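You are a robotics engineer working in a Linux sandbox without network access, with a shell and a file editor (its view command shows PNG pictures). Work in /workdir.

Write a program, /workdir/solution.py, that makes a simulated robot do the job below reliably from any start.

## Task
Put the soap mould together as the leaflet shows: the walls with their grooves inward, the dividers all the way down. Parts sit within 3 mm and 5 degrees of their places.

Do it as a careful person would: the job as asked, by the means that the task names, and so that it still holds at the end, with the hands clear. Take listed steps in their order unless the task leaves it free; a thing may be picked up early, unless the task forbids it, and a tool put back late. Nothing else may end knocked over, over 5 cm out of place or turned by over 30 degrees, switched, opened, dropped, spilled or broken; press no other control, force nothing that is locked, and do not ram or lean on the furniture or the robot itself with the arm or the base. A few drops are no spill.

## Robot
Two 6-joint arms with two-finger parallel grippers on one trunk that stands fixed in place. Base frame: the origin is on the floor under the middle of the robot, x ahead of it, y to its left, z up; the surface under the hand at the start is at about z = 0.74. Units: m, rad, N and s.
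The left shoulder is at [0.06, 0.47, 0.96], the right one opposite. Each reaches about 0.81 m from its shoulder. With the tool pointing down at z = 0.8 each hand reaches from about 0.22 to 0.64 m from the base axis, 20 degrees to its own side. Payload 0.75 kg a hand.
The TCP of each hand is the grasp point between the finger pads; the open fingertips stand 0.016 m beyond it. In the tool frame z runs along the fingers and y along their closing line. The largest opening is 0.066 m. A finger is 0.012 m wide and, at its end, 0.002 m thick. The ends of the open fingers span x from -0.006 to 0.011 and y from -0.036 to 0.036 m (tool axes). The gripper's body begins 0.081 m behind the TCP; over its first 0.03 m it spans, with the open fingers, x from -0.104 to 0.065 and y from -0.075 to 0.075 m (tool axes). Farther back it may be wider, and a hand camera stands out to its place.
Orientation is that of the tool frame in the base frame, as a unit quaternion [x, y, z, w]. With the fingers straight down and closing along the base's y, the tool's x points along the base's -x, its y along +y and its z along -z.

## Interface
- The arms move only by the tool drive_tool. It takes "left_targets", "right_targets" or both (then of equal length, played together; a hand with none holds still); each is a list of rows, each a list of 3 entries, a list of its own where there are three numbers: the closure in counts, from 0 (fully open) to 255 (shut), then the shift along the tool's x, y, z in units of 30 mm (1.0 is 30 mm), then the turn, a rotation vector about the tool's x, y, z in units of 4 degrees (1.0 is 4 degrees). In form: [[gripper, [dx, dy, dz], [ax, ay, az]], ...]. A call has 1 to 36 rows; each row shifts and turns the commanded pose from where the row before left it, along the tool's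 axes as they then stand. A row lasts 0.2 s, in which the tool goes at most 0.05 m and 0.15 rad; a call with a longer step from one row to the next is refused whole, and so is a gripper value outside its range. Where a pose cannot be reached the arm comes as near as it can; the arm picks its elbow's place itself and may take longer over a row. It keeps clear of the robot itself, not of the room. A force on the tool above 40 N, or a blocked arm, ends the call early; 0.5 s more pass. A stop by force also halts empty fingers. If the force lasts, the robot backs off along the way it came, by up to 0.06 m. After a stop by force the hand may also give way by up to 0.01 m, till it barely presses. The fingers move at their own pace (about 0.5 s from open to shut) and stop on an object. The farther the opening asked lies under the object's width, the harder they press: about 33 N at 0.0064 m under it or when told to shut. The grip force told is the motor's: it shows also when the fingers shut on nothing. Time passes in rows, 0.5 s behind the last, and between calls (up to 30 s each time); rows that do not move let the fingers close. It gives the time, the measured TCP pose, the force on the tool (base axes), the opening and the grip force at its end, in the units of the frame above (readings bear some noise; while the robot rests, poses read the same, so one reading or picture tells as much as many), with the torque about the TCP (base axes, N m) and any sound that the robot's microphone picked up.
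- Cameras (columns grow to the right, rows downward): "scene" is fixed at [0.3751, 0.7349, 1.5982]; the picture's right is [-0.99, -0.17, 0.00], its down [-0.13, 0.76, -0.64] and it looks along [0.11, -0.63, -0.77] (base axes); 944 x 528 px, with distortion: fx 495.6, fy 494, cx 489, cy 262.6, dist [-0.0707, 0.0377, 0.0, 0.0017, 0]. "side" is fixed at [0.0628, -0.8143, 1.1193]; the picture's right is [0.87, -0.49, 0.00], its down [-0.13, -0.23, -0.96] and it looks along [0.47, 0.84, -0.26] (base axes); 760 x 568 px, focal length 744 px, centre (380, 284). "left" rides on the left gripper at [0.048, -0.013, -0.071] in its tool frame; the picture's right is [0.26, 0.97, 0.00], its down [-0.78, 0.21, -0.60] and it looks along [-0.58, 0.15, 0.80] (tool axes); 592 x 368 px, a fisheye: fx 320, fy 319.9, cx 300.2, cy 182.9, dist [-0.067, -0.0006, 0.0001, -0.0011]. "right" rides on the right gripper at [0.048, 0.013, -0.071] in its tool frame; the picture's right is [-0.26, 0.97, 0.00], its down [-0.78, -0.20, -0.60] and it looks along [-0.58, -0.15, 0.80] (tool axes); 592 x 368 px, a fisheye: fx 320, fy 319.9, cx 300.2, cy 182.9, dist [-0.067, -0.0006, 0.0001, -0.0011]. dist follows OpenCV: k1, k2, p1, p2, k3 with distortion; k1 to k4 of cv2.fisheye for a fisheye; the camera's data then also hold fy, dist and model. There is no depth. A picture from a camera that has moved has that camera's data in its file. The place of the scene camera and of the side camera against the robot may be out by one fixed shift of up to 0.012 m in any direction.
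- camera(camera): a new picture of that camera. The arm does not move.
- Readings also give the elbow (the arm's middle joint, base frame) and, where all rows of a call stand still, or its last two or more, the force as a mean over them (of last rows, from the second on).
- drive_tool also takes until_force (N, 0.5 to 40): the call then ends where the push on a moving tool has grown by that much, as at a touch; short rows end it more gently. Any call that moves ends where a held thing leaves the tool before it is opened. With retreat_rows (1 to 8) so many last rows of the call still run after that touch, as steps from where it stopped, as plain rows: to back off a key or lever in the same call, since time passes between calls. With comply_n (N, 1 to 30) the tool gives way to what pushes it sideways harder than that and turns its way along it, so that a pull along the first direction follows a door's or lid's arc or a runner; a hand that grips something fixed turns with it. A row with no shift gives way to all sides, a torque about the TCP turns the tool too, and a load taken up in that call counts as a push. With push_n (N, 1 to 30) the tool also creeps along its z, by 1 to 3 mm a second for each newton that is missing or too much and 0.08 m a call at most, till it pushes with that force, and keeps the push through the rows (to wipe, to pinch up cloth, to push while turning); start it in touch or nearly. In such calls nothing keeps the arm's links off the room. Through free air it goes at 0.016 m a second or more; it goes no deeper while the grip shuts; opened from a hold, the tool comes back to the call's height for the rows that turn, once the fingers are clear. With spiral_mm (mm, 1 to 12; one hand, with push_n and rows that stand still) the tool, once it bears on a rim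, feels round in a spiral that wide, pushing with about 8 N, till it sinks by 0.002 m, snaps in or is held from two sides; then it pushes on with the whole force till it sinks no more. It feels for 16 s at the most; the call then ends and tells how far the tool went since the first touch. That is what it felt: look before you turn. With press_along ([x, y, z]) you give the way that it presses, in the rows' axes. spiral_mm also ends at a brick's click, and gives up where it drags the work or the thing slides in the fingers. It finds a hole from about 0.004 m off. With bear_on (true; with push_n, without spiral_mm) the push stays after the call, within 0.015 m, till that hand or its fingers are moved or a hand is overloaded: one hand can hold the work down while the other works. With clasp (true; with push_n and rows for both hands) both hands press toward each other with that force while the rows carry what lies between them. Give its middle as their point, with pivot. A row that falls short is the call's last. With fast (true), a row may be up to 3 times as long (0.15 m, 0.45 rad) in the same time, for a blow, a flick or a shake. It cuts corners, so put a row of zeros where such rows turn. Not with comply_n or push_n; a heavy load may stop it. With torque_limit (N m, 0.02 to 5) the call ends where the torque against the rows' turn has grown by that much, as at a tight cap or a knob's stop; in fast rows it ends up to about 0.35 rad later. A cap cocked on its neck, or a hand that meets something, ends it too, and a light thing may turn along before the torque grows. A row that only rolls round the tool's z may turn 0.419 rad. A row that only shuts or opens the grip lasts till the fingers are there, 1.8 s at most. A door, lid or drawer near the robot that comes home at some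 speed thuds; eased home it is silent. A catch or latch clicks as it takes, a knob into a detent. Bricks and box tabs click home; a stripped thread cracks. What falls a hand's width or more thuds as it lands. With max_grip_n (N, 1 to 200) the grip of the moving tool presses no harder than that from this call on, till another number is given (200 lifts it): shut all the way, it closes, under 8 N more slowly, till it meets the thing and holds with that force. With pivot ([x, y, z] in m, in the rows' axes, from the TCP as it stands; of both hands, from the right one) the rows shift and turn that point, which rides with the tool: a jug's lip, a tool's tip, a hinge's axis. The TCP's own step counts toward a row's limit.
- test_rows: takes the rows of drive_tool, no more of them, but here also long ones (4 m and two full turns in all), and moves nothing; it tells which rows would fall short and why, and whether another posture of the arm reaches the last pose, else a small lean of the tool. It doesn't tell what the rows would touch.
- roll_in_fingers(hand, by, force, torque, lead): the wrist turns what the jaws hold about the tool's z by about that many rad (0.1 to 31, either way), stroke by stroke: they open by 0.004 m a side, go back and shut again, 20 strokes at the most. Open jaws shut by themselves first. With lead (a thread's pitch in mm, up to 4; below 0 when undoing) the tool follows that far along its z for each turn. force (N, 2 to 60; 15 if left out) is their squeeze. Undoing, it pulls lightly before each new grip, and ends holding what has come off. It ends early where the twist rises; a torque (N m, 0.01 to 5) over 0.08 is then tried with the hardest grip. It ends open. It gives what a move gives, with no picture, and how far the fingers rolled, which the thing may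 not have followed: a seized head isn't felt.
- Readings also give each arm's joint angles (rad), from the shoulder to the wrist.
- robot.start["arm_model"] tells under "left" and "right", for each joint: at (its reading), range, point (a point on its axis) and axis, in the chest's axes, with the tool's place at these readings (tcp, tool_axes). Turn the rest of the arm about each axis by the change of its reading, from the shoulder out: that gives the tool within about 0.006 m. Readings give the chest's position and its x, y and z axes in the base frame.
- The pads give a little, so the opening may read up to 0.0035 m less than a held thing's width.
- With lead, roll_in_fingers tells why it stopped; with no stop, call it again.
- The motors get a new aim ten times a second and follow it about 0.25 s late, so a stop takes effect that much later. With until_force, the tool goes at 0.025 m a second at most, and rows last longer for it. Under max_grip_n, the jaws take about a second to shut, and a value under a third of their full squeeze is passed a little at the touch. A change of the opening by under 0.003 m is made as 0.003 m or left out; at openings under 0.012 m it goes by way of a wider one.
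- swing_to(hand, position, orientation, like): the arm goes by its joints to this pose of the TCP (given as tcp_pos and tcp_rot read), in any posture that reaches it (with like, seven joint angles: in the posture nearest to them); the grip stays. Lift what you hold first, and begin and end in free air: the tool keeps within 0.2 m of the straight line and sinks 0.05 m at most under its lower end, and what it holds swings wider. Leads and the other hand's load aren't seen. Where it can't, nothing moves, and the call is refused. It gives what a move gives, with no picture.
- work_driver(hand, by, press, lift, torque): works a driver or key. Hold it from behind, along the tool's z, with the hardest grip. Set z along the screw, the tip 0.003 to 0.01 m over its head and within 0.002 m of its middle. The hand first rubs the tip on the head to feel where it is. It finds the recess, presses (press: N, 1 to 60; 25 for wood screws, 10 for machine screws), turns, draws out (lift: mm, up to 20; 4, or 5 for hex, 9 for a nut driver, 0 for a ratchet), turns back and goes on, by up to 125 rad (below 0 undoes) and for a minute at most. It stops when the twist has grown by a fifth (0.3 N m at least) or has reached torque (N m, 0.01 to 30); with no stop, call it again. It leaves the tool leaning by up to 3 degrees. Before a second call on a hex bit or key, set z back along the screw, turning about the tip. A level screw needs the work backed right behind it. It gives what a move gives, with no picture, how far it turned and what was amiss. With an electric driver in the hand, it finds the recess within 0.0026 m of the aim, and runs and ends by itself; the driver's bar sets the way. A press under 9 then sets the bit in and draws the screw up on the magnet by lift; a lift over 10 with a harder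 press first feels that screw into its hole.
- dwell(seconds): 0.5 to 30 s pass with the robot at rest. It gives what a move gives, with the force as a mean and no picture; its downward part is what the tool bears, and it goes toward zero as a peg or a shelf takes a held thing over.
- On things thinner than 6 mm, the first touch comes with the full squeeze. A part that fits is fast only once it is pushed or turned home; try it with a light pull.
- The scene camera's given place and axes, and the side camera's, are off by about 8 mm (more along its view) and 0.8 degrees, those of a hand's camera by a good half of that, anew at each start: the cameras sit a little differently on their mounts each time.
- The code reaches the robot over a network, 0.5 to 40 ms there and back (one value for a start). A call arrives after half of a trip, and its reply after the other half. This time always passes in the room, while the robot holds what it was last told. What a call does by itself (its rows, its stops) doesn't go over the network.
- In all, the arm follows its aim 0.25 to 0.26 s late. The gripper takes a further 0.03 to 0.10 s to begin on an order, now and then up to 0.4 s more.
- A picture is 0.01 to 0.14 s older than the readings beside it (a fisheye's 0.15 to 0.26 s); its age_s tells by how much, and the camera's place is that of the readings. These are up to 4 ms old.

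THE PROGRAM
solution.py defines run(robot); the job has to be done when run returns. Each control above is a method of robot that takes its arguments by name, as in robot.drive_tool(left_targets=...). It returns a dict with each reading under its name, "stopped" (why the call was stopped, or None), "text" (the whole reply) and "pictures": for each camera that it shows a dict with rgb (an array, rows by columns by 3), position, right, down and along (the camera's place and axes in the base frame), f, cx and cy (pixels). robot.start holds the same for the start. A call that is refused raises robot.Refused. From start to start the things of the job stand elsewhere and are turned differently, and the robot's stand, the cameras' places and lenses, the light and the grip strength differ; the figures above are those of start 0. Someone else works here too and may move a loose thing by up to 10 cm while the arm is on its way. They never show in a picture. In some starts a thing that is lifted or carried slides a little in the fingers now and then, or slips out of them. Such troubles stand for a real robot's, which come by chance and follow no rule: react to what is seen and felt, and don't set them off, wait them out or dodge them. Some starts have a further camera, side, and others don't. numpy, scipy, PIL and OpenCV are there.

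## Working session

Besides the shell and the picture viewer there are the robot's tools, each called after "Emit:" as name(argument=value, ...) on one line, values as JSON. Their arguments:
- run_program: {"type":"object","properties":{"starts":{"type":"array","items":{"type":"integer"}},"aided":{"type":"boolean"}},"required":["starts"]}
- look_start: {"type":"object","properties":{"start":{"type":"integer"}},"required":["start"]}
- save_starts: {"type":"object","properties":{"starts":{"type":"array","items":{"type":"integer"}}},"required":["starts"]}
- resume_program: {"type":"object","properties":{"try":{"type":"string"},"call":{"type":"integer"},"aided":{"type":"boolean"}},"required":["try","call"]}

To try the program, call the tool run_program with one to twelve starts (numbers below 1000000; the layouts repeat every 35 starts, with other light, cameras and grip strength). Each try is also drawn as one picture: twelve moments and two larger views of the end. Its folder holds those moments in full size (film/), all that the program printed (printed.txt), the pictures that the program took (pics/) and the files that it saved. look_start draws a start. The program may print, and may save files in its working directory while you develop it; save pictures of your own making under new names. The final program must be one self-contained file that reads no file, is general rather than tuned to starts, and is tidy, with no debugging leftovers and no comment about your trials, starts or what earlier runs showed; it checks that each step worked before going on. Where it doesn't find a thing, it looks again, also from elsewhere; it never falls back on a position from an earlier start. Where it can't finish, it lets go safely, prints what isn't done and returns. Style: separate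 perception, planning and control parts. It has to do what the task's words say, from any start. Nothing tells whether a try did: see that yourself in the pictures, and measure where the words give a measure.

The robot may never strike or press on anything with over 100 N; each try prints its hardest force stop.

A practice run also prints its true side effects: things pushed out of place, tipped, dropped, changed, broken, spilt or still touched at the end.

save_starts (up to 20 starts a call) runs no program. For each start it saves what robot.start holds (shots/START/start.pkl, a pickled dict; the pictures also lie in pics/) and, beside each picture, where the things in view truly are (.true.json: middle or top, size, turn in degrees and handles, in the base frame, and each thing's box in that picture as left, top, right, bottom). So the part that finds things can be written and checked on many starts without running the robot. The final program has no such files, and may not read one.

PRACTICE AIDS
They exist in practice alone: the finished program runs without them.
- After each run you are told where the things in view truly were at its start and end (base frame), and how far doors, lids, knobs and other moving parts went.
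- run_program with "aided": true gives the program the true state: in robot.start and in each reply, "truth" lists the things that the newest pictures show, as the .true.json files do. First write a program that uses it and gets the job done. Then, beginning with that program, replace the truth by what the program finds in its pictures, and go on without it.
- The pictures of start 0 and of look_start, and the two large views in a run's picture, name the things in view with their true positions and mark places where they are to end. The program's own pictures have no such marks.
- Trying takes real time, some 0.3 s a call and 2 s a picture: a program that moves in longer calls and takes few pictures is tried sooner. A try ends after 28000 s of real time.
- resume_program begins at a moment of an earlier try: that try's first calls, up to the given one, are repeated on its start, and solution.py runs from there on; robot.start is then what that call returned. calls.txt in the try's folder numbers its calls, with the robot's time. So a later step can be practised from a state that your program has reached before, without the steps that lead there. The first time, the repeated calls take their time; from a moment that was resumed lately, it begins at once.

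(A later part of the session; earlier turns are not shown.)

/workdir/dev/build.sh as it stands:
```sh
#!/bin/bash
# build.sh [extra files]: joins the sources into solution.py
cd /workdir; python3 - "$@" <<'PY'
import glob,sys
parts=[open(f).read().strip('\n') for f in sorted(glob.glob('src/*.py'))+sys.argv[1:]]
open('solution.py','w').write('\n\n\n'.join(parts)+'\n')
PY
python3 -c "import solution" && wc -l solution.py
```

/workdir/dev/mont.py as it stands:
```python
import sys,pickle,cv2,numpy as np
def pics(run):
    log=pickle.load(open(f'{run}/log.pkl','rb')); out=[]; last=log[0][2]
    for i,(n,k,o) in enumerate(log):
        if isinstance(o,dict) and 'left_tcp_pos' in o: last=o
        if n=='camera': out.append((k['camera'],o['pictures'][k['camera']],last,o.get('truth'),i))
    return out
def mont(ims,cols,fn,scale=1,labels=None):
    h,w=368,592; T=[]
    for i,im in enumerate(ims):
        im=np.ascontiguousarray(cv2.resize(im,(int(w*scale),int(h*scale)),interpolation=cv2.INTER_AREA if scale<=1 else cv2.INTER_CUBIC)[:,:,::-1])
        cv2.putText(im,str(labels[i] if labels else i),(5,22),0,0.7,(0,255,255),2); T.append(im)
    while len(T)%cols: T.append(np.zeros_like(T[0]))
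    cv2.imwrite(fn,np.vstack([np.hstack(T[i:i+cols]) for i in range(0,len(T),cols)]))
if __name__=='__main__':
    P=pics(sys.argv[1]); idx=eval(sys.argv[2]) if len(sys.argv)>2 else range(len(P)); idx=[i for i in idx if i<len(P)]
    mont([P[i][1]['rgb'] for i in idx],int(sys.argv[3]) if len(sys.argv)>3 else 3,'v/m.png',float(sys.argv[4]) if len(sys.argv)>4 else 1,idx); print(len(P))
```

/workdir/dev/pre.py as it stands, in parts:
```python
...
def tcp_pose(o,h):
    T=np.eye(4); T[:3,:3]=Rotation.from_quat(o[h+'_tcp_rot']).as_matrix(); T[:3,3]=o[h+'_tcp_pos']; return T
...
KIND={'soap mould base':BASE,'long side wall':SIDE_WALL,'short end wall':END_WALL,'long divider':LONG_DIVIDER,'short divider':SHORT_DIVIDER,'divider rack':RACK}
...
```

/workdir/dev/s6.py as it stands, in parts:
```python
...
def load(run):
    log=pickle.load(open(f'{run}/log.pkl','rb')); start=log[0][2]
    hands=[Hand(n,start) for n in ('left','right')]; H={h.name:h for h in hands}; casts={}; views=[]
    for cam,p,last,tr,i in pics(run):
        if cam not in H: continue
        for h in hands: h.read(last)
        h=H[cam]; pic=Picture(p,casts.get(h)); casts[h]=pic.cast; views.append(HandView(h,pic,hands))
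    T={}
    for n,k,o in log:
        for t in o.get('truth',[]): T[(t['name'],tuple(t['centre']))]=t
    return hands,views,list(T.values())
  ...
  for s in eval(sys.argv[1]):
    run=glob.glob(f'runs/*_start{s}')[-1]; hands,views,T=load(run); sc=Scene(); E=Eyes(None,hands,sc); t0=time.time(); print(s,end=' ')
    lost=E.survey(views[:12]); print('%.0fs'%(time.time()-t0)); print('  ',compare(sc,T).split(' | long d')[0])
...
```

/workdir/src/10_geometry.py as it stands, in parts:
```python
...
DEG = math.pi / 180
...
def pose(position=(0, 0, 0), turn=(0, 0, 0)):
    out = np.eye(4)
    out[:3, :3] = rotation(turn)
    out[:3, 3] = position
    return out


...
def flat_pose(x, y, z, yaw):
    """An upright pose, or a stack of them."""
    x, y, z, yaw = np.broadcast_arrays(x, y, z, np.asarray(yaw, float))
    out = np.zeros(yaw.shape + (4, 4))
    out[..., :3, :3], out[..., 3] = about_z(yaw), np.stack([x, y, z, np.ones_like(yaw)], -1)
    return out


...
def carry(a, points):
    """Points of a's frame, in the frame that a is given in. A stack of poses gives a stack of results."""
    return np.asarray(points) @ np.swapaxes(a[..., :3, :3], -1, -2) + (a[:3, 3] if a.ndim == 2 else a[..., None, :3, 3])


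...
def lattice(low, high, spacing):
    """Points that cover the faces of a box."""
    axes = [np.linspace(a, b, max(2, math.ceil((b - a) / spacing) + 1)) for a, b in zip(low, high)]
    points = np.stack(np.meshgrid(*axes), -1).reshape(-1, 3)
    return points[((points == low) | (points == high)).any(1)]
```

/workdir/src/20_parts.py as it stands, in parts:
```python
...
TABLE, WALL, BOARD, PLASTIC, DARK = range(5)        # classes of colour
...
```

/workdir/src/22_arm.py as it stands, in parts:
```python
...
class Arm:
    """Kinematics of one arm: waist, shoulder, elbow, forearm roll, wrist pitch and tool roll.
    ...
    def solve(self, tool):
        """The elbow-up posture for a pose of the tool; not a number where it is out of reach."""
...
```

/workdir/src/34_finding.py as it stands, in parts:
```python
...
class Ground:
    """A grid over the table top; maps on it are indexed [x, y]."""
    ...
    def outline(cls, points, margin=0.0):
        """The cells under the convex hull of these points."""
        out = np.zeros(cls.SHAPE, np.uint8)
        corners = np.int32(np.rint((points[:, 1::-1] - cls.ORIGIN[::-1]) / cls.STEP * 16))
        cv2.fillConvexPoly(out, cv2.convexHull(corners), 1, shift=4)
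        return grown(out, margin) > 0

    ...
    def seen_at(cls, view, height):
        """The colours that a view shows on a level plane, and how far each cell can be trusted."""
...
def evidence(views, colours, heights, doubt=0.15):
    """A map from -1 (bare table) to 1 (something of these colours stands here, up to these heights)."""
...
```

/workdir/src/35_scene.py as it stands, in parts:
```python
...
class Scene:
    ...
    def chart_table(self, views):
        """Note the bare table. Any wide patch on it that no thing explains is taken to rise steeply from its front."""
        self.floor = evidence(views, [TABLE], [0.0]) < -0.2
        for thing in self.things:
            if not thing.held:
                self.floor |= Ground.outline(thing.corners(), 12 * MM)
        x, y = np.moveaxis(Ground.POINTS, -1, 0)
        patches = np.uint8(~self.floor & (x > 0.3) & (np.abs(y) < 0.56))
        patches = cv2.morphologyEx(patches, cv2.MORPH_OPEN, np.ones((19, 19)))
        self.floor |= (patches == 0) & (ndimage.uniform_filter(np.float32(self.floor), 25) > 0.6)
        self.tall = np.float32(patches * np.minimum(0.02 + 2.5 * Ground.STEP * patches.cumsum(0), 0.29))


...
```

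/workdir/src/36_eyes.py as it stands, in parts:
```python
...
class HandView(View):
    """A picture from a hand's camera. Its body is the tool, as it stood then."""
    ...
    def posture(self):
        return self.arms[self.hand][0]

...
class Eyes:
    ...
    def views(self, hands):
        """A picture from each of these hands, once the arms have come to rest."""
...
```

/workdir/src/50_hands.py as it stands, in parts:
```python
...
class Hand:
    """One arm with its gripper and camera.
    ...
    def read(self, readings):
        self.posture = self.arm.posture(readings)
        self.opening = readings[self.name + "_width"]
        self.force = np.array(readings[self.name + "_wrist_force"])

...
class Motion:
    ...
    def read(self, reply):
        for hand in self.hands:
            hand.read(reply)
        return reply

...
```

View /workdir/start0/pics/000_scene.png

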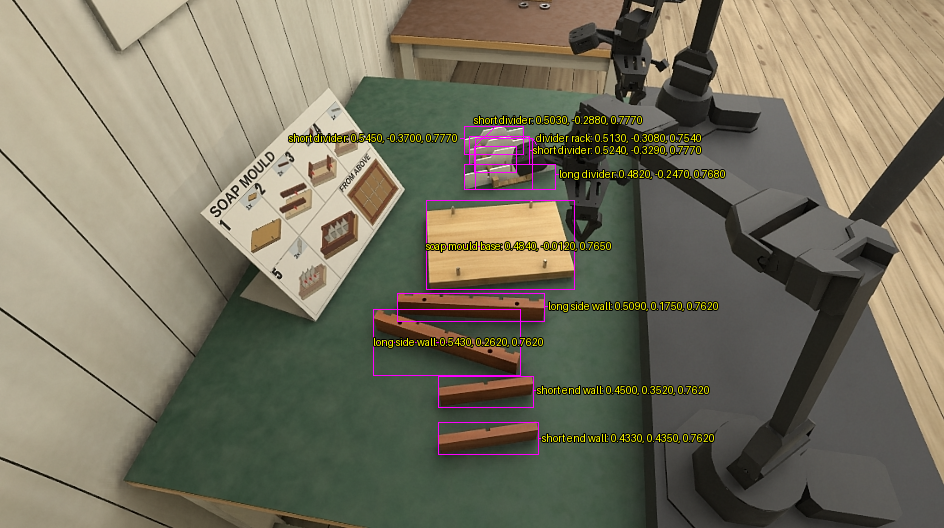

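```bash
cd /workdir && python3 - <<'E'
import re
s=open('dev/s6.py').read()
s=s.replace("views.append(HandView(h,pic,hands))","views.append(HandView(h,pic,{o:(o.posture,o.opening) for o in hands}))")
open('dev/s6.py','w').write(s)
E
time python3 dev/s6.py "[0,70,71,72,73,74,75,76,77,78,79,80,81]" 2>&1 | cut -c1-260
```

```text
0 base:983/0.74 ; rack:-372/0.22 -376/0.23 -135/0.31 -161/0.30 -132/0.32 -131/0.32 -321/0.23 -225/0.27 LOST; side:1119/0.93 ; side:756/0.91 ; end :481/0.93 ; end :290/0.89 ; 11s
   base -21,-15,-0 -0.6 | rack -205,964,-0 57.7 | side w -14,-14,0 -0.2 | side w -15,-13,0 -1.1 | end wa -13,-9,0 -1.2 | end wa -15,-10,0 178.6
   res max [0.179 0.184 0.271] [0.073 0.052 0.055] [(0.32, 0.01), (0.44, 0.01), (0.5, 0.01), (0.02, 0.0)] 
70 base:1257/0.95 ; rack:1486/0.72 2332/0.92 ; side:916/0.93 ; side:1005/0.91 ; end :353/0.83 ; end :355/0.87 ; 11s
   base -1,-0,-0 0.1 | rack -0,-1,-0 0.1 | side w -1,1,-0 -0.3 | side w -2,1,-0 0.2 | end wa -2,1,0 -0.3 | end wa -2,1,0 0.3
   res max [0.621 0.3   0.638] [0.196 0.133 0.09 ] [(0.44, 0.01), (0.52, 0.01), (0.53, 0.02), (0.57, 0.02)] 
71 base:1202/0.98 ; rack:1262/0.73 1945/0.91 ; side:946/0.92 ; side:1040/0.93 ; end :476/0.86 ; end :387/0.89 ; 11s
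   base -6,-4,0 -0.5 | rack -8,-5,0 -0.8 | side w -4,-2,-0 -0.8 | side w -5,-3,-0 -0.2 | end wa -5,-2,0 -0.3 | end wa -4,-2,0 0.1
   res max [0.441 0.468 0.737] [0.128 0.134 0.076] [(0.47, 0.02), (0.61, 0.01), (0.59, 0.02), (0.62, 0.01)] 
72 base:1178/0.98 ; rack:1424/0.74 2062/0.89 ; side:818/0.88 ; side:783/0.88 ; end :413/0.90 ; end :536/0.92 ; 10s
   base -2,-0,0 0.2 | rack -2,-1,0 -0.4 | side w -1,2,-0 0.0 | side w -1,2,-0 -0.0 | end wa -0,2,0 0.1 | end wa -1,1,-0 -0.1
   res max [0.52  0.766 1.026] [0.151 0.126 0.075] [(0.42, 0.02), (0.55, 0.02), (0.51, 0.03), (0.52, 0.04)] 
73 base:1183/0.96 ; rack:1697/0.78 2312/0.93 ; side:612/0.86 ; side:824/0.91 ; end :398/0.91 ; end :394/0.91 ; 10s
   base 2,5,0 1.3 | rack 7,6,0 1.0 | side w -1,9,-0 0.7 | side w -1,9,-0 0.7 | end wa -3,8,0 0.9 | end wa -3,9,0 0.9
   res max [0.399 0.523 0.467] [0.106 0.104 0.091] [(0.56, 0.01), (0.41, 0.02), (0.51, 0.02), (0.66, 0.02)] 
74 base:1164/0.96 ; rack:1196/0.70 1984/0.91 ; side:679/0.87 ; side:835/0.92 ; end :418/0.93 ; end :398/0.88 ; 11s
   base -6,-5,-0 -0.2 | rack -6,-6,0 -0.5 | side w -5,-4,-0 -0.3 | side w -4,-5,-0 -0.6 | end wa -4,-3,0 0.1 | end wa -5,-4,0 0.2
   res max [0.48  0.577 0.573] [0.152 0.164 0.095] [(0.49, 0.01), (0.33, 0.01), (0.56, 0.03), (0.47, 0.01)] 
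75 base:1100/0.95 ; rack:1238/0.74 1803/0.89 ; side:826/0.92 ; side:896/0.94 ; end :410/0.92 ; end :426/0.89 ; 10s
   base 1,5,0 0.6 | rack 3,4,0 0.4 | side w -1,6,-0 0.4 | side w -1,5,-0 -0.0 | end wa -1,6,0 0.4 | end wa -1,5,0 0.4
   res max [0.414 0.285 0.895] [0.172 0.085 0.121] [(0.41, 0.01), (0.41, 0.01), (0.55, 0.01), (0.62, 0.02)] 
76 base:1178/0.94 ; rack:1583/0.78 2209/0.94 ; side:874/0.94 ; side:893/0.91 ; end :354/0.80 ; end :305/0.78 ; 11s
   base 2,1,-0 0.2 | rack 2,1,0 0.3 | side w 3,2,-0 -0.3 | side w 3,3,-0 -0.2 | end wa 2,2,0 -0.2 | end wa 3,3,0 0.2
   res max [0.398 0.525 0.629] [0.127 0.101 0.13 ] [(0.4, 0.01), (0.48, 0.02), (0.47, 0.02), (0.61, 0.02)] 
77 base:1005/0.87 ; rack:1401/0.78 1954/0.91 ; side:912/0.87 ; side:948/0.94 ; end :436/0.90 ; end :444/0.90 ; 11s
   base 7,-7,0 -0.3 | rack 6,-7,-0 -0.1 | side w 9,-6,-0 -0.6 | side w 9,-6,-0 0.1 | end wa 10,-5,0 -0.5 | end wa 10,-5,-0 -0.3
   res max [0.495 0.531 0.854] [0.145 0.104 0.246] [(0.56, 0.01), (0.37, 0.02), (0.52, 0.02), (0.64, 0.02)] 
78 base:1164/0.92 ; rack:1496/0.76 2163/0.93 ; side:703/0.84 ; side:853/0.91 ; end :337/0.83 ; end :395/0.90 ; 10s
   base 6,-6,-0 -0.5 | rack 3,-7,0 -0.2 | side w 9,-6,-0 -0.4 | side w 9,-7,-0 -0.7 | end wa 10,-5,0 -0.6 | end wa 9,-6,0 -0.2
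   res max [0.504 0.458 1.106] [0.157 0.19  0.129] [(0.6, 0.01), (0.32, 0.01), (0.48, 0.02), (0.42, 0.01)] 
79 base:1026/0.94 ; rack:1217/0.72 1726/0.86 ; side:799/0.87 ; side:771/0.89 ; end :338/0.86 ; end :397/0.87 ; 10s
   base 1,6,-0 0.5 | rack 5,4,0 0.4 | side w -2,7,-0 0.5 | side w -3,7,-0 0.5 | end wa -4,6,0 0.2 | end wa -3,7,-0 1.0
   res max [0.446 0.426 0.438] [0.117 0.146 0.114] [(0.36, 0.02), (0.54, 0.01), (0.45, 0.02), (0.57, 0.01)] 
80 base:1044/0.93 ; rack:1308/0.74 1907/0.89 ; side:787/0.88 ; side:836/0.93 ; end :417/0.93 ; end :450/0.91 ; 11s
   base 1,2,-0 0.1 | rack 1,2,0 -0.2 | side w 0,3,-0 0.3 | side w 1,3,-0 -0.1 | end wa 0,4,0 0.0 | end wa -0,3,0 -0.1
   res max [0.586 0.571 0.49 ] [0.109 0.085 0.088] [(0.74, 0.02), (0.46, 0.01), (0.58, 0.02), (0.46, 0.02)] 
81 base:1137/0.92 ; rack:1496/0.78 2008/0.91 ; side:850/0.88 ; side:861/0.93 ; end :348/0.91 ; end :490/0.93 ; 11s
   base 3,-7,-0 -0.9 | rack -2,-9,0 -1.1 | side w 5,-7,-0 -0.6 | side w 6,-7,-0 -0.8 | end wa 9,-6,0 -1.3 | end wa 7,-8,0 -0.8
   res max [0.456 0.363 0.786] [0.088 0.125 0.104] [(0.4, 0.01), (0.59, 0.01), (0.54, 0.03), (0.53, 0.02)] 
real	2m24.520s
user	3m4.542s
sys	0m1.790s
```

```bash
cd /workdir && sed -i "s/run=glob.glob(f'runs\/\*_start{s}')\[-1\]/run=sorted(glob.glob(f'runs\/*_start{s}'))[-1]/" dev/s6.py && python3 dev/s6.py "[0]" | cut -c1-260; cat > dev/c1.py <<'E'
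exec(open('dev/pre.py').read())
ims=[]
for s in eval(sys.argv[1]):
    run=sorted(glob.glob(f'runs/*_start{s}'))[-1]; hands,views,sc,T=pickle.load(open(run+'/cal.pkl','rb')); views=views[:12]
    tot=np.zeros(Ground.SHAPE); w=np.zeros(Ground.SHAPE); mx=np.zeros(Ground.SHAPE)
    for v in views:
        c,t=Ground.seen_at(v,0.0); tot+=t*c[...,TABLE]; w+=t; mx=np.maximum(mx,c[...,TABLE]*(t>0))
    sc.chart_table(views)
    a=np.dstack([tot/(w+1e-6),np.clip(w/3,0,1),mx])*255
    b=np.dstack([sc.floor*120.,sc.floor*120.,sc.tall/0.29*255])
    for t in T:
        if t['name'] not in KIND:
            P=flat_pose(*t['centre'],t['yaw']*DEG); sz=np.array(t['size'])/2
            m=Ground.outline(carry(P,lattice(-sz,sz,1.0))); e=m&~ndimage.binary_erosion(m); b[e]=255; a[e]=255
    ims.append(np.hstack([a,b])[::-1,::-1])
cv2.imwrite('v/m.png',np.vstack([np.hstack(ims[i:i+2]) for i in range(0,len(ims),2)]).astype(np.uint8))
print([t for t in T if t['name'] not in KIND])
E
python3 dev/c1.py "[0,70,71,72,73,74]"
```

```text
0 base:1168/0.96 ; rack:1408/0.73 2077/0.92 ; side:894/0.84 ; side:846/0.93 ; end :320/0.86 ; end :314/0.81 ; 11s
   base -1,0,-0 0.3 | rack 1,-1,0 0.2 | side w -1,2,-0 0.3 | side w -1,1,-0 -0.2 | end wa -2,1,0 0.4 | end wa -2,1,0 -0.3
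   res max [0.766 0.42  0.344] [0.172 0.115 0.105] [(0.49, 0.01), (0.42, 0.01), (0.57, 0.02), (0.52, 0.02)] 
[]
```

View /workdir/v/m.png

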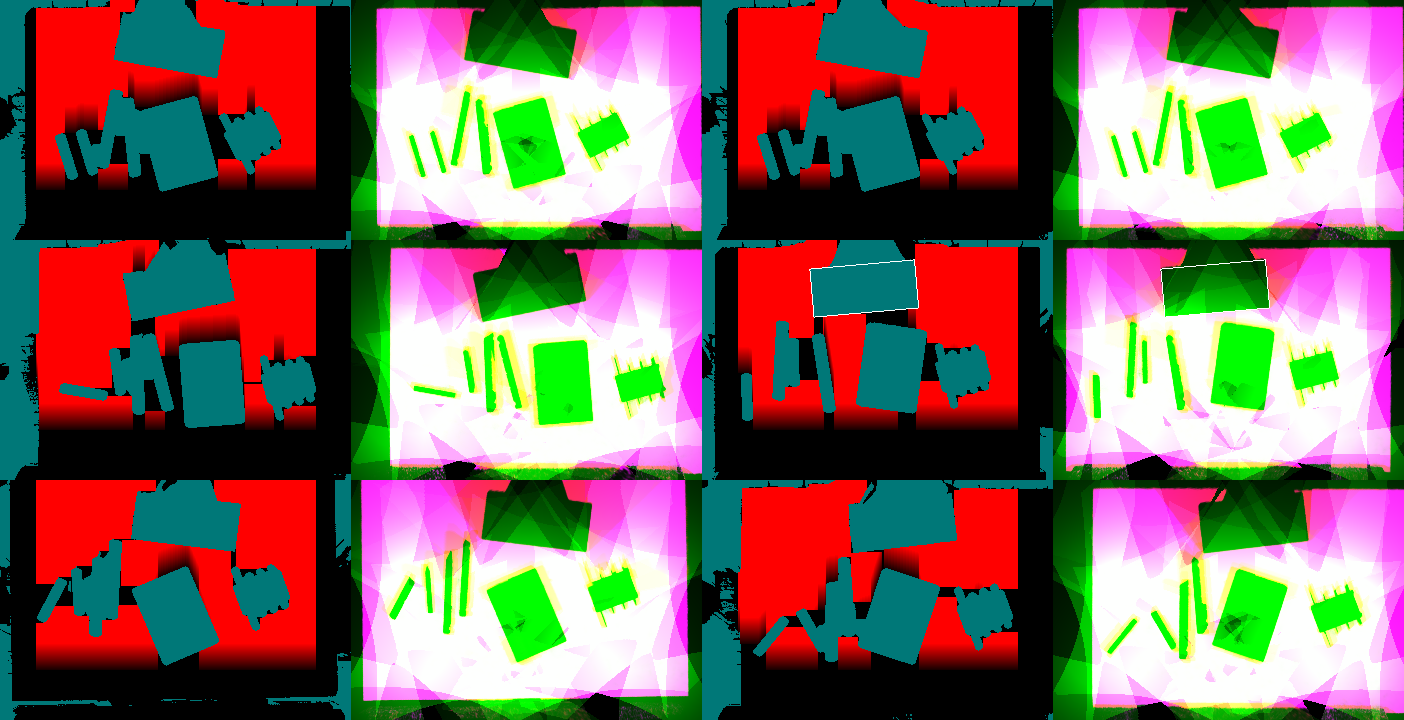

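```bash
cd /workdir && python3 - <<'E'
s=open('src/35_scene.py').read()
s=s.replace("""        self.floor = evidence(views, [TABLE], [0.0]) < -0.2
""","""        colours, trust = map(np.array, zip(*(Ground.seen_at(view, 0.0) for view in views)))
        self.floor = (colours[..., TABLE] * trust).sum(0) > 0.35 * trust.sum(0)
""")
open('src/35_scene.py','w').write(s)
E
python3 dev/c1.py "[0,70,71,72,73,74]"; dev/build.sh dev/hook.py
```

```text
[]
2130 solution.py
```

View /workdir/v/m.png

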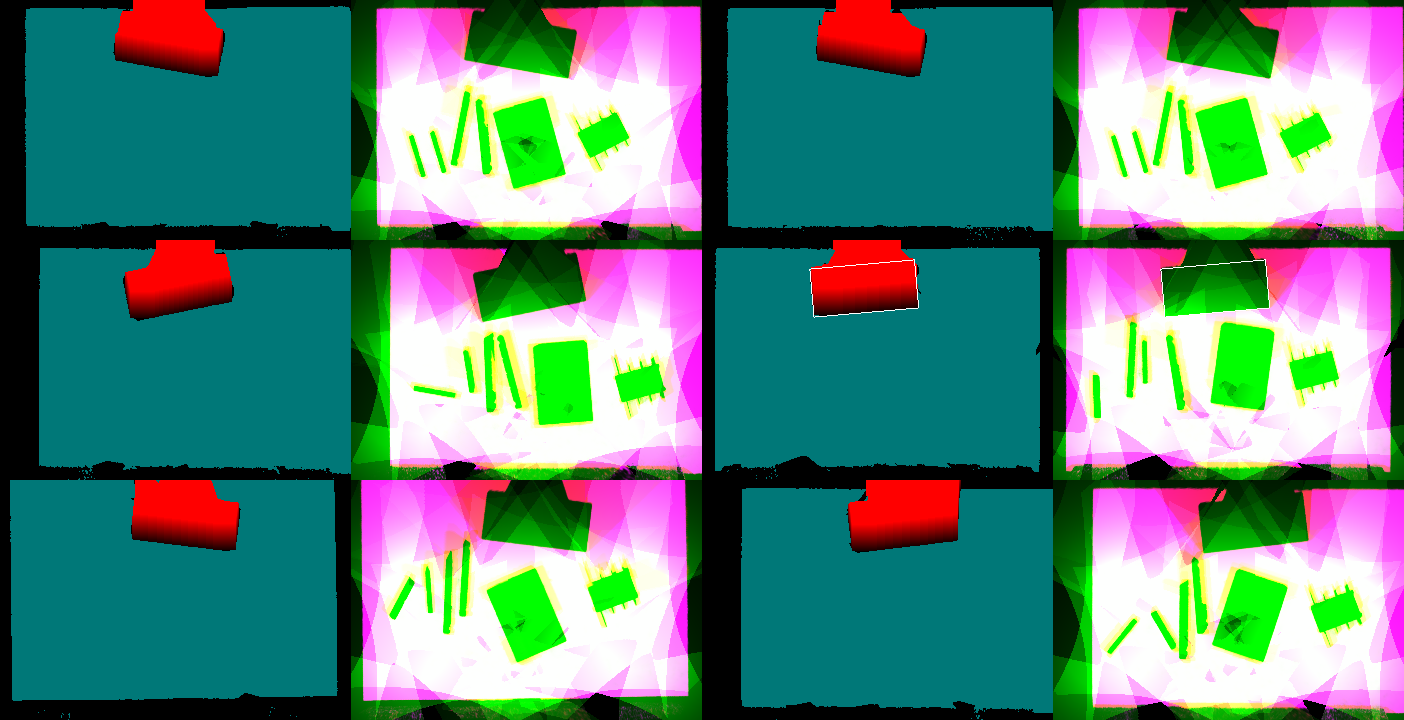

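Emit:
run_program(starts=[0], aided=true)

```text
start 0: the program ran to its end; ended at 79 s after 49 calls; force stops 0; side effects: none; picture: runs/011_start0/film.png
truly, at the start (base frame, m): soap mould base middle [0.484, -0.012, 0.765], turned -165.0 degrees; long side wall middle [0.509, 0.175, 0.762], turned 6.0 degrees; short end wall middle [0.433, 0.435, 0.762], turned 17.0 degrees; long side wall middle [0.543, 0.262, 0.762], turned -11.0 degrees; short end wall middle [0.45, 0.352, 0.762], turned 17.0 degrees; long divider middle [0.482, -0.247, 0.768], turned 27.0 degrees; short divider middle [0.503, -0.288, 0.777], turned 27.0 degrees; short divider middle [0.524, -0.329, 0.777], turned 27.0 degrees; short divider middle [0.545, -0.37, 0.777], turned 27.0 degrees; divider rack middle [0.513, -0.308, 0.754], turned -63.0 degrees
truly, at the end (base frame, m): soap mould base middle [0.366, 0.024, 0.765], turned 179.0 degrees; long side wall middle [0.509, 0.175, 0.762], turned 6.0 degrees; short end wall middle [0.433, 0.435, 0.762], turned 17.0 degrees; long side wall middle [0.543, 0.262, 0.762], turned -11.0 degrees; short end wall middle [0.45, 0.352, 0.762], turned 17.0 degrees; long divider middle [0.482, -0.247, 0.768], turned 27.0 degrees; short divider middle [0.503, -0.288, 0.777], turned 27.0 degrees; short divider middle [0.524, -0.329, 0.777], turned 27.0 degrees; short divider middle [0.545, -0.37, 0.777], turned 27.0 degrees; divider rack middle [0.513, -0.308, 0.754], turned -63.0 degrees; leaflet middle [0.875, 0.022, 0.873], turned -100.0 degrees
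EXC Trouble('a move was stopped: stopped in row 8 (right hand): the held thing left the tool; the commanded pose is now the measured one')
```

```bash
cd /workdir && cat > dev/n.sh <<'E'
#!/bin/bash
# n.sh START [grep pattern]
d=$(ls -d /workdir/runs/*_start$1 | tail -1); echo $d
if [ -n "$2" ]; then grep -E "$2" $d/notes.txt; else grep -vE '^  (File|  )' $d/notes.txt; fi
E
chmod +x dev/n.sh; dev/n.sh 0; python3 - <<'E'
import pickle,numpy as np
np.set_printoptions(precision=3,suppress=True,linewidth=200)
log=pickle.load(open('runs/011_start0/log.pkl','rb'))
for i,(n,k,o) in enumerate(log):
    if i>30 and n=='drive_tool': print(i,len(k.get('left_targets',[])),len(k.get('right_targets',[])),o['time_s'],o['left_tcp_pos'],o['right_tcp_pos'],o['left_width'],o['right_width'],o['left_wrist_force'],o['right_wrist_force'])
print(log[-1][2]['text'])
E
```

```text
/workdir/runs/011_start0
[0] LOOK ROUND
[27] SLIDE [ 0.48 -0.01] 15 -> [0.35 0.03] 0
[32]   look base 267/268 corr l[-0.7 -0.5 -1.1] r[ 0.9 -0.2 -1.6]
[37]   look base 191/191 corr l[ 0.  -0.5 -1. ] r[-0.5 -0.1 -1. ]
[41]   look base 124/195 corr l[-0.1 -0.4 -0.3] r[-0.8  0.2  0.4]
[45]   look base 127/194 corr l[ 0.4 -0.1 -0.2] r[-0.9 -0.1  1. ]
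[45]   closed in [1.89 6.01 0.39] [-1.78 -2.73  1.86]
[49] STOPPED stopped in row 8 (right hand): the held thing left the tool; the commanded pose is now the measured one
[49] EXC Traceback (most recent call last):
<run_path>.Trouble: a move was stopped: stopped in row 8 (right hand): the held thing left the tool; the commanded pose is now the measured one

[49] real 70 s, cpu 13 s
33 4 4 61.6 [0.548, 0.09, 0.86] [0.4164, -0.1237, 0.8638] 0.028 0.028 [5.5, -2.4, 2.0] [-5.3, -6.3, 1.3]
34 10 10 64.1 [0.5461, 0.0912, 0.8179] [0.4179, -0.1162, 0.82] 0.028 0.028 [2.3, -1.8, 2.5] [1.7, 1.7, 3.2]
38 7 7 67.3 [0.5459, 0.0928, 0.7941] [0.4171, -0.1181, 0.7934] 0.028 0.028 [1.8, -2.6, 1.9] [-0.3, 0.0, 3.0]
42 4 4 69.9 [0.5458, 0.0913, 0.7927] [0.4187, -0.1194, 0.793] 0.028 0.028 [-10.2, 7.9, 2.6] [-6.1, -5.5, 2.4]
46 4 4 72.7 [0.5505, 0.0955, 0.7926] [0.4204, -0.1202, 0.7928] 0.0075 0.0077 [-11.2, 12.1, 2.3] [-4.0, -4.8, 6.2]
47 8 8 74.8 [0.5136, 0.1064, 0.7867] [0.3703, -0.109, 0.7878] 0.0077 0.0077 [11.8, -5.6, -0.1] [9.8, 3.0, -5.7]
48 8 8 76.9 [0.4818, 0.1151, 0.7867] [0.3102, -0.0832, 0.7882] 0.0077 0.0077 [9.8, -0.7, -1.3] [5.3, 2.6, -6.0]
49 8 8 79.3 [0.4335, 0.1072, 0.7865] [0.2496, -0.0528, 0.7921] 0.0 0.0 [1.7, -1.0, 1.3] [-0.6, -0.7, 0.1]
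time_s: 79.3
left_tcp_pos: [0.4335, 0.1072, 0.7865]
left_tcp_rot: [0.493, 0.863, -0.046, 0.1]
left_wrist_force: [1.7, -1.0, 1.3]
left_mean force: [8.87, -4.8, -2.69]
left_moment: [-0.03, 0.03, 0.01]
left_width: 0.0
left_grip_force: 25.7
left_joint angles: [0.754, 0.677, 0.0, 1.518, 0.065, 0.733, -0.33]
left_elbow: [0.2307, 0.31, 1.157]
right_tcp_pos: [0.2496, -0.0528, 0.7921]
right_tcp_rot: [-0.121, 0.987, 0.015, 0.109]
right_wrist_force: [-0.6, -0.7, 0.1]
right_mean force: [-2.06, -6.99, 1.63]
right_moment: [0.12, 0.03, 0.03]
right_width: 0.0
right_grip_force: 26.1
right_joint angles: [1.222, 0.546, 0.0, 1.745, -0.267, 0.742, 1.166]
right_elbow: [0.131, -0.276, 1.1849]
left joints allow a turn about the tool's z of: [2.618, -3.316]
right joints allow a turn about the tool's z of: [1.745, -4.189]
chest position: [-0.0001, 0.0001, 0.9598]
chest axes: [[1.0, 0.0, 0.0], [0.0, 1.0, 0.0], [0.0, 0.0, 1.0]]
stopped in row 8 (right hand): the held thing left the tool; the commanded pose is now the measured one
```

View /workdir/runs/011_start0/film.png

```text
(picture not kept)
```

```bash
cd /workdir && cat > dev/v.py <<'E'
import sys,glob,cv2,numpy as np
# v.py START "n1,n2" [scale] [cols]
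d=sorted(glob.glob('runs/*_start%s'%sys.argv[1]))[-1] if not '/' in sys.argv[1] else sys.argv[1]
sc=float(sys.argv[3]) if len(sys.argv)>3 else 0.8
ims=[cv2.imread('%s/look%03d.jpg'%(d,int(n))) for n in sys.argv[2].split(',')]
T=[]
for n,im in zip(sys.argv[2].split(','),ims):
    for k in range(im.shape[1]//888):
        t=cv2.resize(im[:,k*888:(k+1)*888],None,fx=sc,fy=sc,interpolation=cv2.INTER_AREA if sc<1 else cv2.INTER_CUBIC); cv2.putText(t,n,(5,22),0,0.7,(0,255,255),2); T.append(t)
c=int(sys.argv[4]) if len(sys.argv)>4 else 2
while len(T)%c: T.append(T[0]*0)
cv2.imwrite('v/m.png',np.vstack([np.hstack(T[i:i+c]) for i in range(0,len(T),c)]))
E
python3 dev/v.py 0 32,37,41
```

```text
(no output)
```

View /workdir/v/m.png

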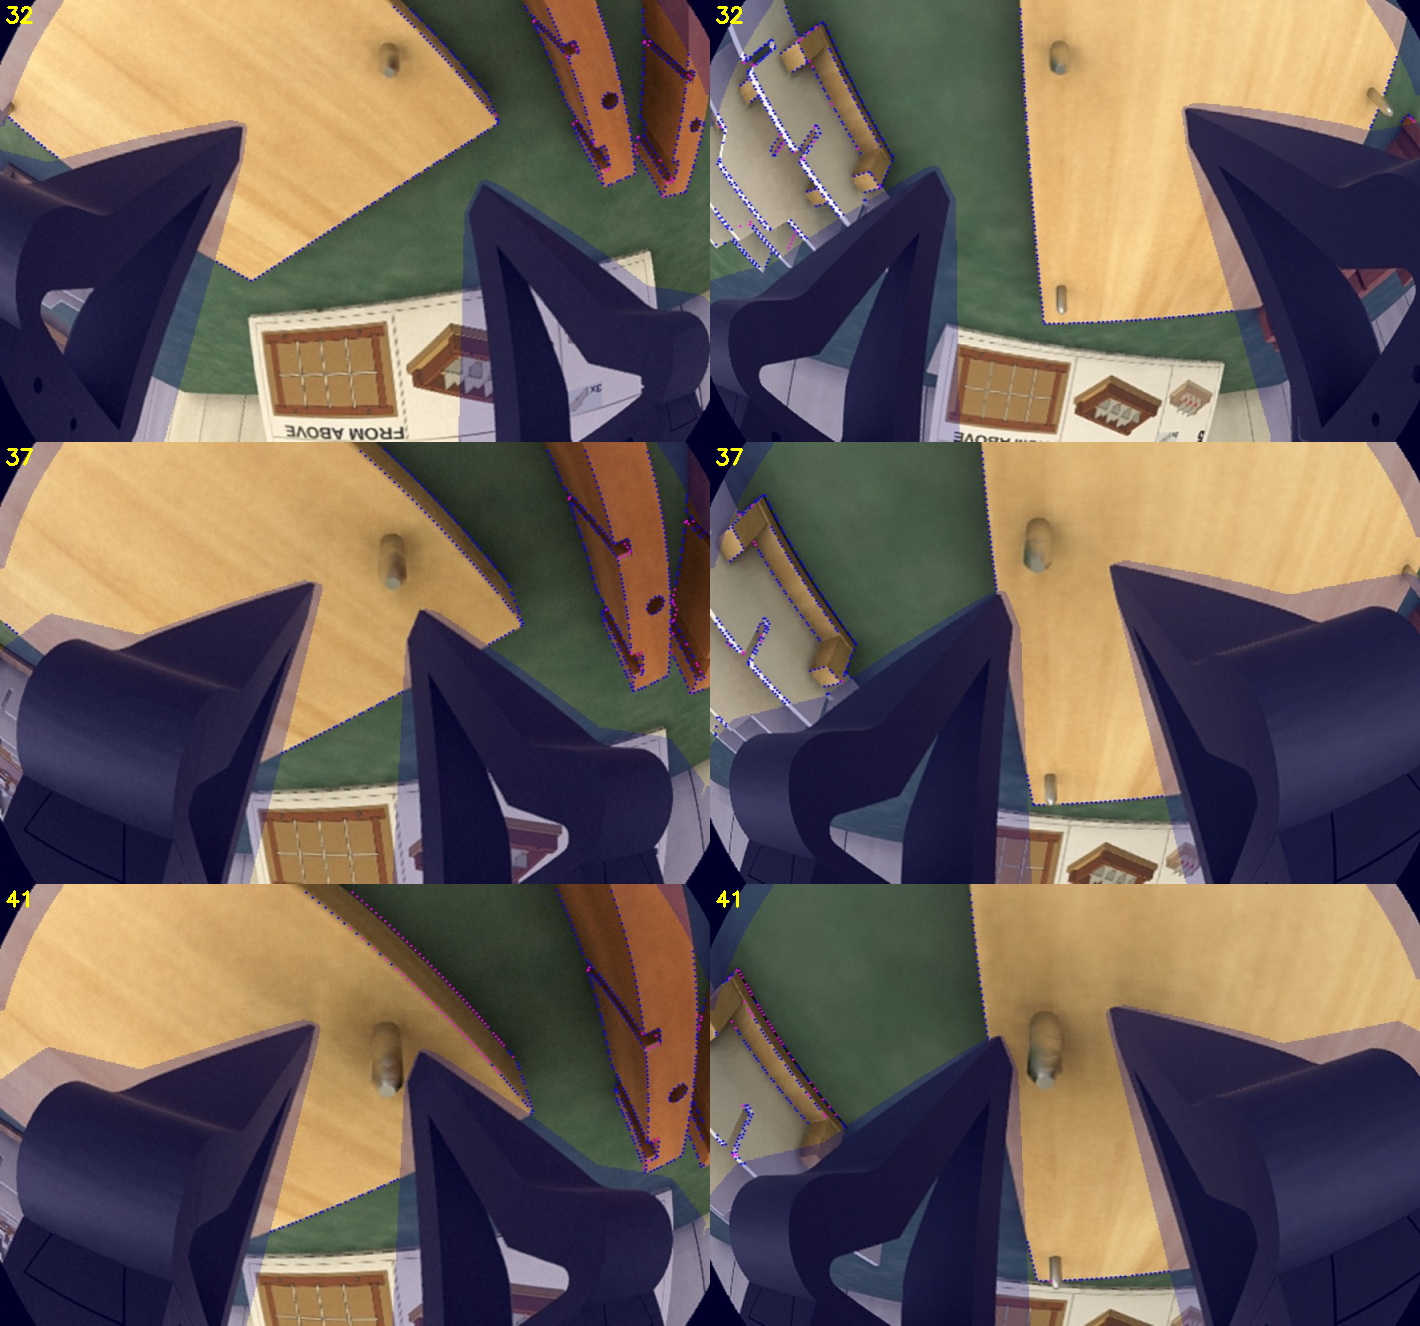

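```bash
cd /workdir && cat > dev/aims.py <<'E'
exec(open('dev/pre.py').read())
def aims(run):
    log=pickle.load(open(run+'/log.pkl','rb')); st=log[0][2]
    hands={n:Hand(n,st) for n in ('left','right')}; C={n:tcp_pose(st,n) for n in hands}; out=[]
    for i,(n,k,o) in enumerate(log):
        if n!='drive_tool' and n!='dwell': continue
        for h in hands:
            for r in k.get(h+'_targets',[]): C[h]=C[h]@pose(np.array(r[1])*.03,np.array(r[2])*4*DEG)
            if o.get('stopped') and 'measured' in o['stopped']: C[h]=tcp_pose(o,h)
            A=hands[h].arm; out.append((i,n,h,h+'_targets' in k,A.solve(C[h]),A.posture(o),C[h].copy(),tcp_pose(o,h),o))
    return out
if __name__=='__main__':
    last={}
    for i,n,h,mv,a,q,C,T,o in aims(sys.argv[1]):
        if h in last and eval(sys.argv[2]): print(i,n[:2],h[0],'daim',np.round((a-last[h][0])*1000).astype(int),'dq',np.round((q-last[h][1])*1000).astype(int),'lag',np.round((a-q)*1000).astype(int),'mm',np.round((C-T)[:3,3]*1000,1),o[h+'_wrist_force'])
        last[h]=a,q
E
python3 dev/aims.py runs/011_start0 "i>26 and h=='left'"; python3 dev/aims.py runs/011_start0 "i>26 and h=='right'"
```

```text
27 dr l daim [ 572 -320  490   70 -324  573] dq [ 574 -313  480   56 -319  574] lag [ -9 -18  10  14  -3 -12] mm [-2.8  1.2  1.7] [5.9, -3.5, 2.0]
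28 dr l daim [ -367  1276 -1289   -37  -202  -111] dq [ -372  1257 -1284   -26  -194  -122] lag [ -4   1   5   3 -11  -1] mm [-0.4 -1.5 -2.9] [-12.5, 9.2, 0.6]
29 dr l daim [0 0 0 0 0 0] dq [-2  2 -4  0  0  0] lag [ -2  -1   9   3 -11  -1] mm [-0.6 -1.  -3.1] [-2.4, 2.6, 1.1]
30 dw l daim [0 0 0 0 0 0] dq [0 0 0 0 0 0] lag [ -2  -1   9   3 -11  -1] mm [-0.6 -0.9 -2.9] [-2.8, 2.9, 1.4]
33 dr l daim [0 0 0 0 0 0] dq [-1  0  2  2 -7 -2] lag [-1 -1  7  1 -4  1] mm [-1.1  0.5 -2.5] [5.5, -2.4, 2.0]
34 dr l daim [   2   39   87    0 -118    7] dq [   0   33   80   -2 -112   11] lag [  1   5  14   3 -10  -3] mm [-1.7  2.8 -8.4] [2.3, -1.8, 2.5]
35 dw l daim [0 0 0 0 0 0] dq [ 0  0  0  0 -3  0] lag [ 1  5 14  3 -7 -3] mm [-1.9  2.9 -7.9] [2.0, -2.1, 3.4]
38 dr l daim [  1  22  38  12 -64   8] dq [ -2  24  35   9 -61   3] lag [  3   3  17   6 -11   2] mm [-1.5  4.3 -8. ] [1.8, -2.6, 1.9]
39 dw l daim [0 0 0 0 0 0] dq [2 0 0 0 0 2] lag [  1   3  17   6 -11   0] mm [-1.3  4.3 -7.6] [0.6, -1.2, 2.7]
42 dr l daim [  2   5 -22 -11   1   1] dq [-2  2  0 -2 -7 -2] lag [ 5  6 -4 -3 -3  3] mm [ 2.5  2.1 -2.6] [-10.2, 7.9, 2.6]
43 dw l daim [0 0 0 0 0 0] dq [0 0 0 0 0 0] lag [ 5  6 -4 -3 -3  3] mm [ 2.2  2.2 -2.7] [-9.2, 7.4, 1.9]
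46 dr l daim [0 0 0 0 0 0] dq [ 10   7 -14  -2   8   4] lag [ -5  -1  10  -1 -11  -1] mm [-2.2 -2.1 -2.5] [-11.2, 12.1, 2.3]
47 dr l daim [ -27 -153  274  -15 -127   71] dq [ -21 -135  286  -12 -146   61] lag [-11 -19  -3  -4   8   9] mm [-2.7 -7.1 11.7] [11.8, -5.6, -0.1]
48 dr l daim [-33 -99 195 -20 -92  70] dq [-21 -92 184 -11 -79  73] lag [-24 -26   8 -12  -5   6] mm [ -8.3 -12.4  11.4] [9.8, -0.7, -1.3]
49 dr l daim [-43 -59 156  -7 -69  46] dq [-66 -84 165 -21 -73  56] lag [-1  0 -1  1 -1 -4] mm [0. 0. 0.] [1.7, -1.0, 1.3]
27 dr r daim [-580 -315  477  -61 -314 -582] dq [-588 -318  473  -48 -309 -589] lag [  8 -12   0 -15   3  13] mm [-0.8 -1.   3.2] [6.4, 3.3, 2.9]
28 dr r daim [0 0 0 0 0 0] dq [-2 -5  5 -1 -2 -1] lag [ 10  -7  -5 -14   5  14] mm [0.2 0.2 3.5] [3.0, 1.3, -0.3]
29 dr r daim [ 511  850 -506  -80 -532  577] dq [ 522  834 -507  -86 -516  586] lag [ -1   9  -4  -8 -10   5] mm [ 2.9  0.5 -3.6] [-6.4, -6.4, 1.2]
30 dw r daim [0 0 0 0 0 0] dq [ 2  0 -2  0  0  0] lag [ -3   9  -2  -8 -10   5] mm [ 2.7  0.1 -3.7] [-5.6, -6.1, 0.1]
33 dr r daim [0 0 0 0 0 0] dq [ 0  0 -2 -2  0  4] lag [ -3   9   0  -6 -10   1] mm [ 2.3 -0.3 -3.7] [-5.3, -6.3, 1.3]
34 dr r daim [   5   82   41    0 -129   10] dq [   5   82   31   -3 -136    8] lag [-3  9 10 -2 -4  3] mm [-1.7 -4.3 -7.7] [1.7, 1.7, 3.2]
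35 dw r daim [0 0 0 0 0 0] dq [0 0 0 0 0 0] lag [-3  9 10 -2 -4  3] mm [-1.5 -4.1 -7.3] [0.3, 1.6, 2.2]
38 dr r daim [ -1  51   3 -11 -43   9] dq [ -2  54   4   0 -42   4] lag [ -2   7   9 -13  -4   9] mm [-0.7 -4.1 -5.9] [-0.3, 0.0, 3.0]
39 dw r daim [0 0 0 0 0 0] dq [0 0 2 0 0 0] lag [ -2   7   7 -13  -4   9] mm [-0.6 -3.9 -5.6] [-1.1, -1.0, 2.5]
42 dr r daim [ -3   6 -16   1  -3   0] dq [-3  0 -2 -4  0 -2] lag [-1 13 -7 -8 -7 11] mm [ 2.4  0.4 -3.8] [-6.1, -5.5, 2.4]
43 dw r daim [0 0 0 0 0 0] dq [ 0  2 -2  0  0  0] lag [-1 11 -5 -8 -7 11] mm [ 2.1  0.2 -3.9] [-5.9, -5.2, 1.9]
46 dr r daim [0 0 0 0 0 0] dq [-2  0  0 -1 -2  4] lag [ 1 11 -5 -7 -5  7] mm [ 0.7  1.2 -3.6] [-4.0, -4.8, 6.2]
47 dr r daim [129 -83 122 -70 -32 268] dq [110 -47 112 -79 -37 274] lag [ 19 -26   6   2  -1   1] mm [-6.4  7.8 10.8] [9.8, 3.0, -5.7]
48 dr r daim [156 -17  33 -61  22 287] dq [157 -23  42 -68  20 295] lag [ 18 -20  -3  10   1  -6] mm [-6.4  9.1 10.1] [5.3, 2.6, -6.0]
49 dr r daim [141  20 -13 -38  51 252] dq [159   0 -18 -26  54 244] lag [ 0  0  2 -3 -2  2] mm [0. 0. 0.] [-0.6, -0.7, 0.1]
```

```bash
cd /workdir && cat > dev/q1.py <<'E'
exec(open('dev/pre.py').read())
log=pickle.load(open('runs/011_start0/log.pkl','rb')); st=log[0][2]
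for h in ('left','right'):
    A=Arm(h,st)
    for i,(n,k,o) in enumerate(log):
        if 'left_tcp_pos' in o and i>25 and i<47:
            q=A.posture(o); s=A.solve(tcp_pose(o,h)); print(i,n[:2],h[0],np.round(q*1000).astype(int),np.round((s-q)*1000,1),o[h+'_tcp_pos'])
E
python3 dev/q1.py | head -40; ls dev; head -30 dev/f1.py
```

```text
27 dr l [-279 -337 2068    0 1407  246] [ 1.7  0.4  0.2 -2.  -1.   1. ] [0.3041, 0.4002, 1.0148]
28 dr l [-651  920  784  -26 1213  124] [-0.5  0.6 -3.7 -1.2  2.7  0.7] [0.5473, 0.092, 0.8604]
29 dr l [-653  922  780  -26 1213  124] [ 0.8 -1.  -1.  -0.5  1.5 -0.2] [0.5475, 0.0915, 0.8606]
30 dw l [-653  922  780  -26 1213  124] [ 0.7 -0.5 -1.3 -0.5  1.3 -0.3] [0.5475, 0.0914, 0.8604]
33 dr l [-654  922  782  -24 1206  122] [-0.3  0.8 -3.5 -0.4  1.5 -0.7] [0.548, 0.09, 0.86]
34 dr l [-654  955  862  -26 1094  133] [ 0.3 -1.2 -0.6 -2.9 -1.   0.3] [0.5461, 0.0912, 0.8179]
35 dw l [-654  955  862  -26 1091  133] [-0.5 -0.8  0.4  0.  -0.9 -1.4] [0.5463, 0.0911, 0.8174]
38 dr l [-656  979  897  -17 1030  136] [ 0.8 -0.4 -1.7 -0.7  1.1  1.8] [0.5459, 0.0928, 0.7941]
39 dw l [-654  979  897  -17 1030  138] [-1.5 -0.5 -0.1 -0.3 -0.3 -3.3] [0.5457, 0.0928, 0.7937]
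42 dr l [-656  981  897  -19 1023  136] [-0.5 -0.6  0.4 -1.5 -0.8 -0.1] [0.5458, 0.0913, 0.7927]
43 dw l [-656  981  897  -19 1023  136] [-0.3  0.7 -2.6 -1.5  0.8  0.1] [0.5461, 0.0912, 0.7928]
46 dr l [-646  988  883  -21 1031  140] [-0.4  0.6 -2.   0.5  2.1 -1.3] [0.5505, 0.0955, 0.7926]
27 dr r [ 276 -351 2082    3 1403 -250] [-1.5  0.5  0.   1.   1.  -2. ] [0.3006, -0.4013, 1.0143]
28 dr r [ 274 -356 2087    2 1401 -251] [-1.4 -0.1  0.7 -0.1  0.9 -0.7] [0.2996, -0.4025, 1.014]
29 dr r [ 796  478 1580  -84  885  335] [ 0.6 -1.4  0.1 -0.2 -0.1  2.4] [0.4158, -0.1245, 0.8637]
30 dw r [ 798  478 1578  -84  885  335] [-0.6 -1.2  1.6 -1.8 -1.4  4.1] [0.416, -0.1241, 0.8638]
33 dr r [ 798  478 1576  -86  885  339] [-0.1 -0.4  2.5 -1.6 -2.7  3.6] [0.4164, -0.1237, 0.8638]
34 dr r [ 803  560 1607  -89  749  347] [ 0.9 -1.5  2.  -2.2 -2.8  3.4] [0.4179, -0.1162, 0.82]
35 dw r [ 803  560 1607  -89  749  347] [ 0.5 -0.8  1.9 -0.5 -1.8  1.8] [0.4177, -0.1164, 0.8196]
38 dr r [ 801  614 1611  -89  707  351] [ 0.7 -1.2  1.6 -3.6 -0.6  2.4] [0.4171, -0.1181, 0.7934]
39 dw r [ 801  614 1613  -89  707  351] [ 0.1 -0.5 -0.9 -1.7  0.8  0.5] [0.417, -0.1183, 0.7931]
42 dr r [ 798  614 1611  -93  707  349] [-0.8  0.1  0.8  1.8 -1.4 -0.9] [0.4187, -0.1194, 0.793]
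43 dw r [ 798  616 1609  -93  707  349] [-0.4 -1.9  2.7 -0.4 -2.9  2.9] [0.419, -0.1192, 0.7931]
46 dr r [ 796  616 1609  -94  705  353] [-1.3 -0.1  0.4 -1.3  0.6 -0.7] [0.4204, -0.1202, 0.7928]
a1.py
aims.py
build.sh
c1.py
col.py
e1.py
e2.py
e3.py
f1.py
g1.py
g2.py
g3.py
hook.py
kin0.py
lens0.py
mont.py
n.sh
p1.py
p2.py
plot.py
pre.py
q1.py
rec.py
s1.py
s2.py
s3.py
s4.py
s5.py
s6.py
s7.py
shapes_param.py
t1.py
v.py
x1.py
x2.py
x3.py
x4.py
x5.py
x6.py
x7.py
xbase.py
xmove.py
z.py
exec(open('dev/pre.py').read())
from plot import *
P=pics('runs/005_start0')[:14]
def px(x,y): return np.array([(x+.5)/1.6-.5,80+(y+.5)/1.6-.5])
clicks={'left':[(66,-1,1,321,42),(66,-1,-1,319,87),(66,1,1,645,118),(66,1,-1,627,157),(40,-1,1,388,55),(40,-1,-1,381,100),(40,1,1,590,102),(40,1,-1,572,143),(14,-1,1,455,68),(14,1,1,528,87),(14,1,-1,512,130)],
'right':[(66,-1,1,300,101),(66,-1,-1,319,140),(66,1,1,634,17),(66,1,-1,638,63),(40,-1,1,357,83),(40,-1,-1,375,125),(40,1,1,566,30),(40,1,-1,574,79),(14,-1,1,421,66),(14,-1,-1,436,109),(14,1,1,496,45)]}
mount={}
for k,h in enumerate(clicks):
    c,p,o,_,_=P[k]; L=Lens(p); M0=inverse(tcp_pose(o,h))@cam_pose(p)
    def res(x):
        M=nudged(M0,x[:6])
        return np.r_[np.concatenate([L.project(carry(inverse(M),[a*x[6],s*(w*MM/2+x[7]),.016]))-px(u,v) for w,s,a,u,v in clicks[h]]),x[3:6]/(.3*DEG)]
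    r=optimize.least_squares(res,np.r_[np.zeros(6),.006,0],x_scale=1e-3); mount[h]=nudged(M0,r.x[:6]); print(h,r.x[:3]*1000,r.x[3:6]/DEG,r.x[6:]*1000,r.fun.std(),mount[h][:3,3])
# carve
g=np.stack(np.meshgrid(np.arange(-40,45,1),np.arange(-3,45,1),np.arange(-70,22,1),indexing='ij'),-1)*MM; G=g.reshape(-1,3); bad=np.zeros(len(G))
for c,p,o,_,_ in P:
    pic=Picture(c,p); rgb=cv2.blur(pic.rgb,(3,3)); a,b,l=log_colour(rgb); a-=pic.cast[0]; b-=pic.cast[1]
    fing=((a>.17)&(a<.45)&(b<.08)&(rgb[...,1]<105))|(rgb.max(2)<35); fing=cv2.morphologyEx(fing.astype(np.uint8),cv2.MORPH_CLOSE,np.ones((3,3)))
    for s in(-1,1):
        X=(G+[0,o[c+'_width']/2,0])*[1,s,1]; uv=pic.lens.project(carry(inverse(mount[c]),X)); ok=pic.lens.inside(uv); u=np.rint(uv[ok]).astype(int); bad[ok]+=fing[u[:,1],u[:,0]]==0
keep=(bad<1).reshape(g.shape[:3]); T=[]
for z in range(15,-60,-5):
    a=Ax((-40,45),(-3,45),300,170,title=f'z={z}'); q=g[:,:,z+70][keep[:,:,z+70]]*1000; a.scatter(q[:,0],q[:,1],r=2); T.append(a)
save(T,5); pickle.dump(mount,open('v/mount5.pkl','wb'))
```

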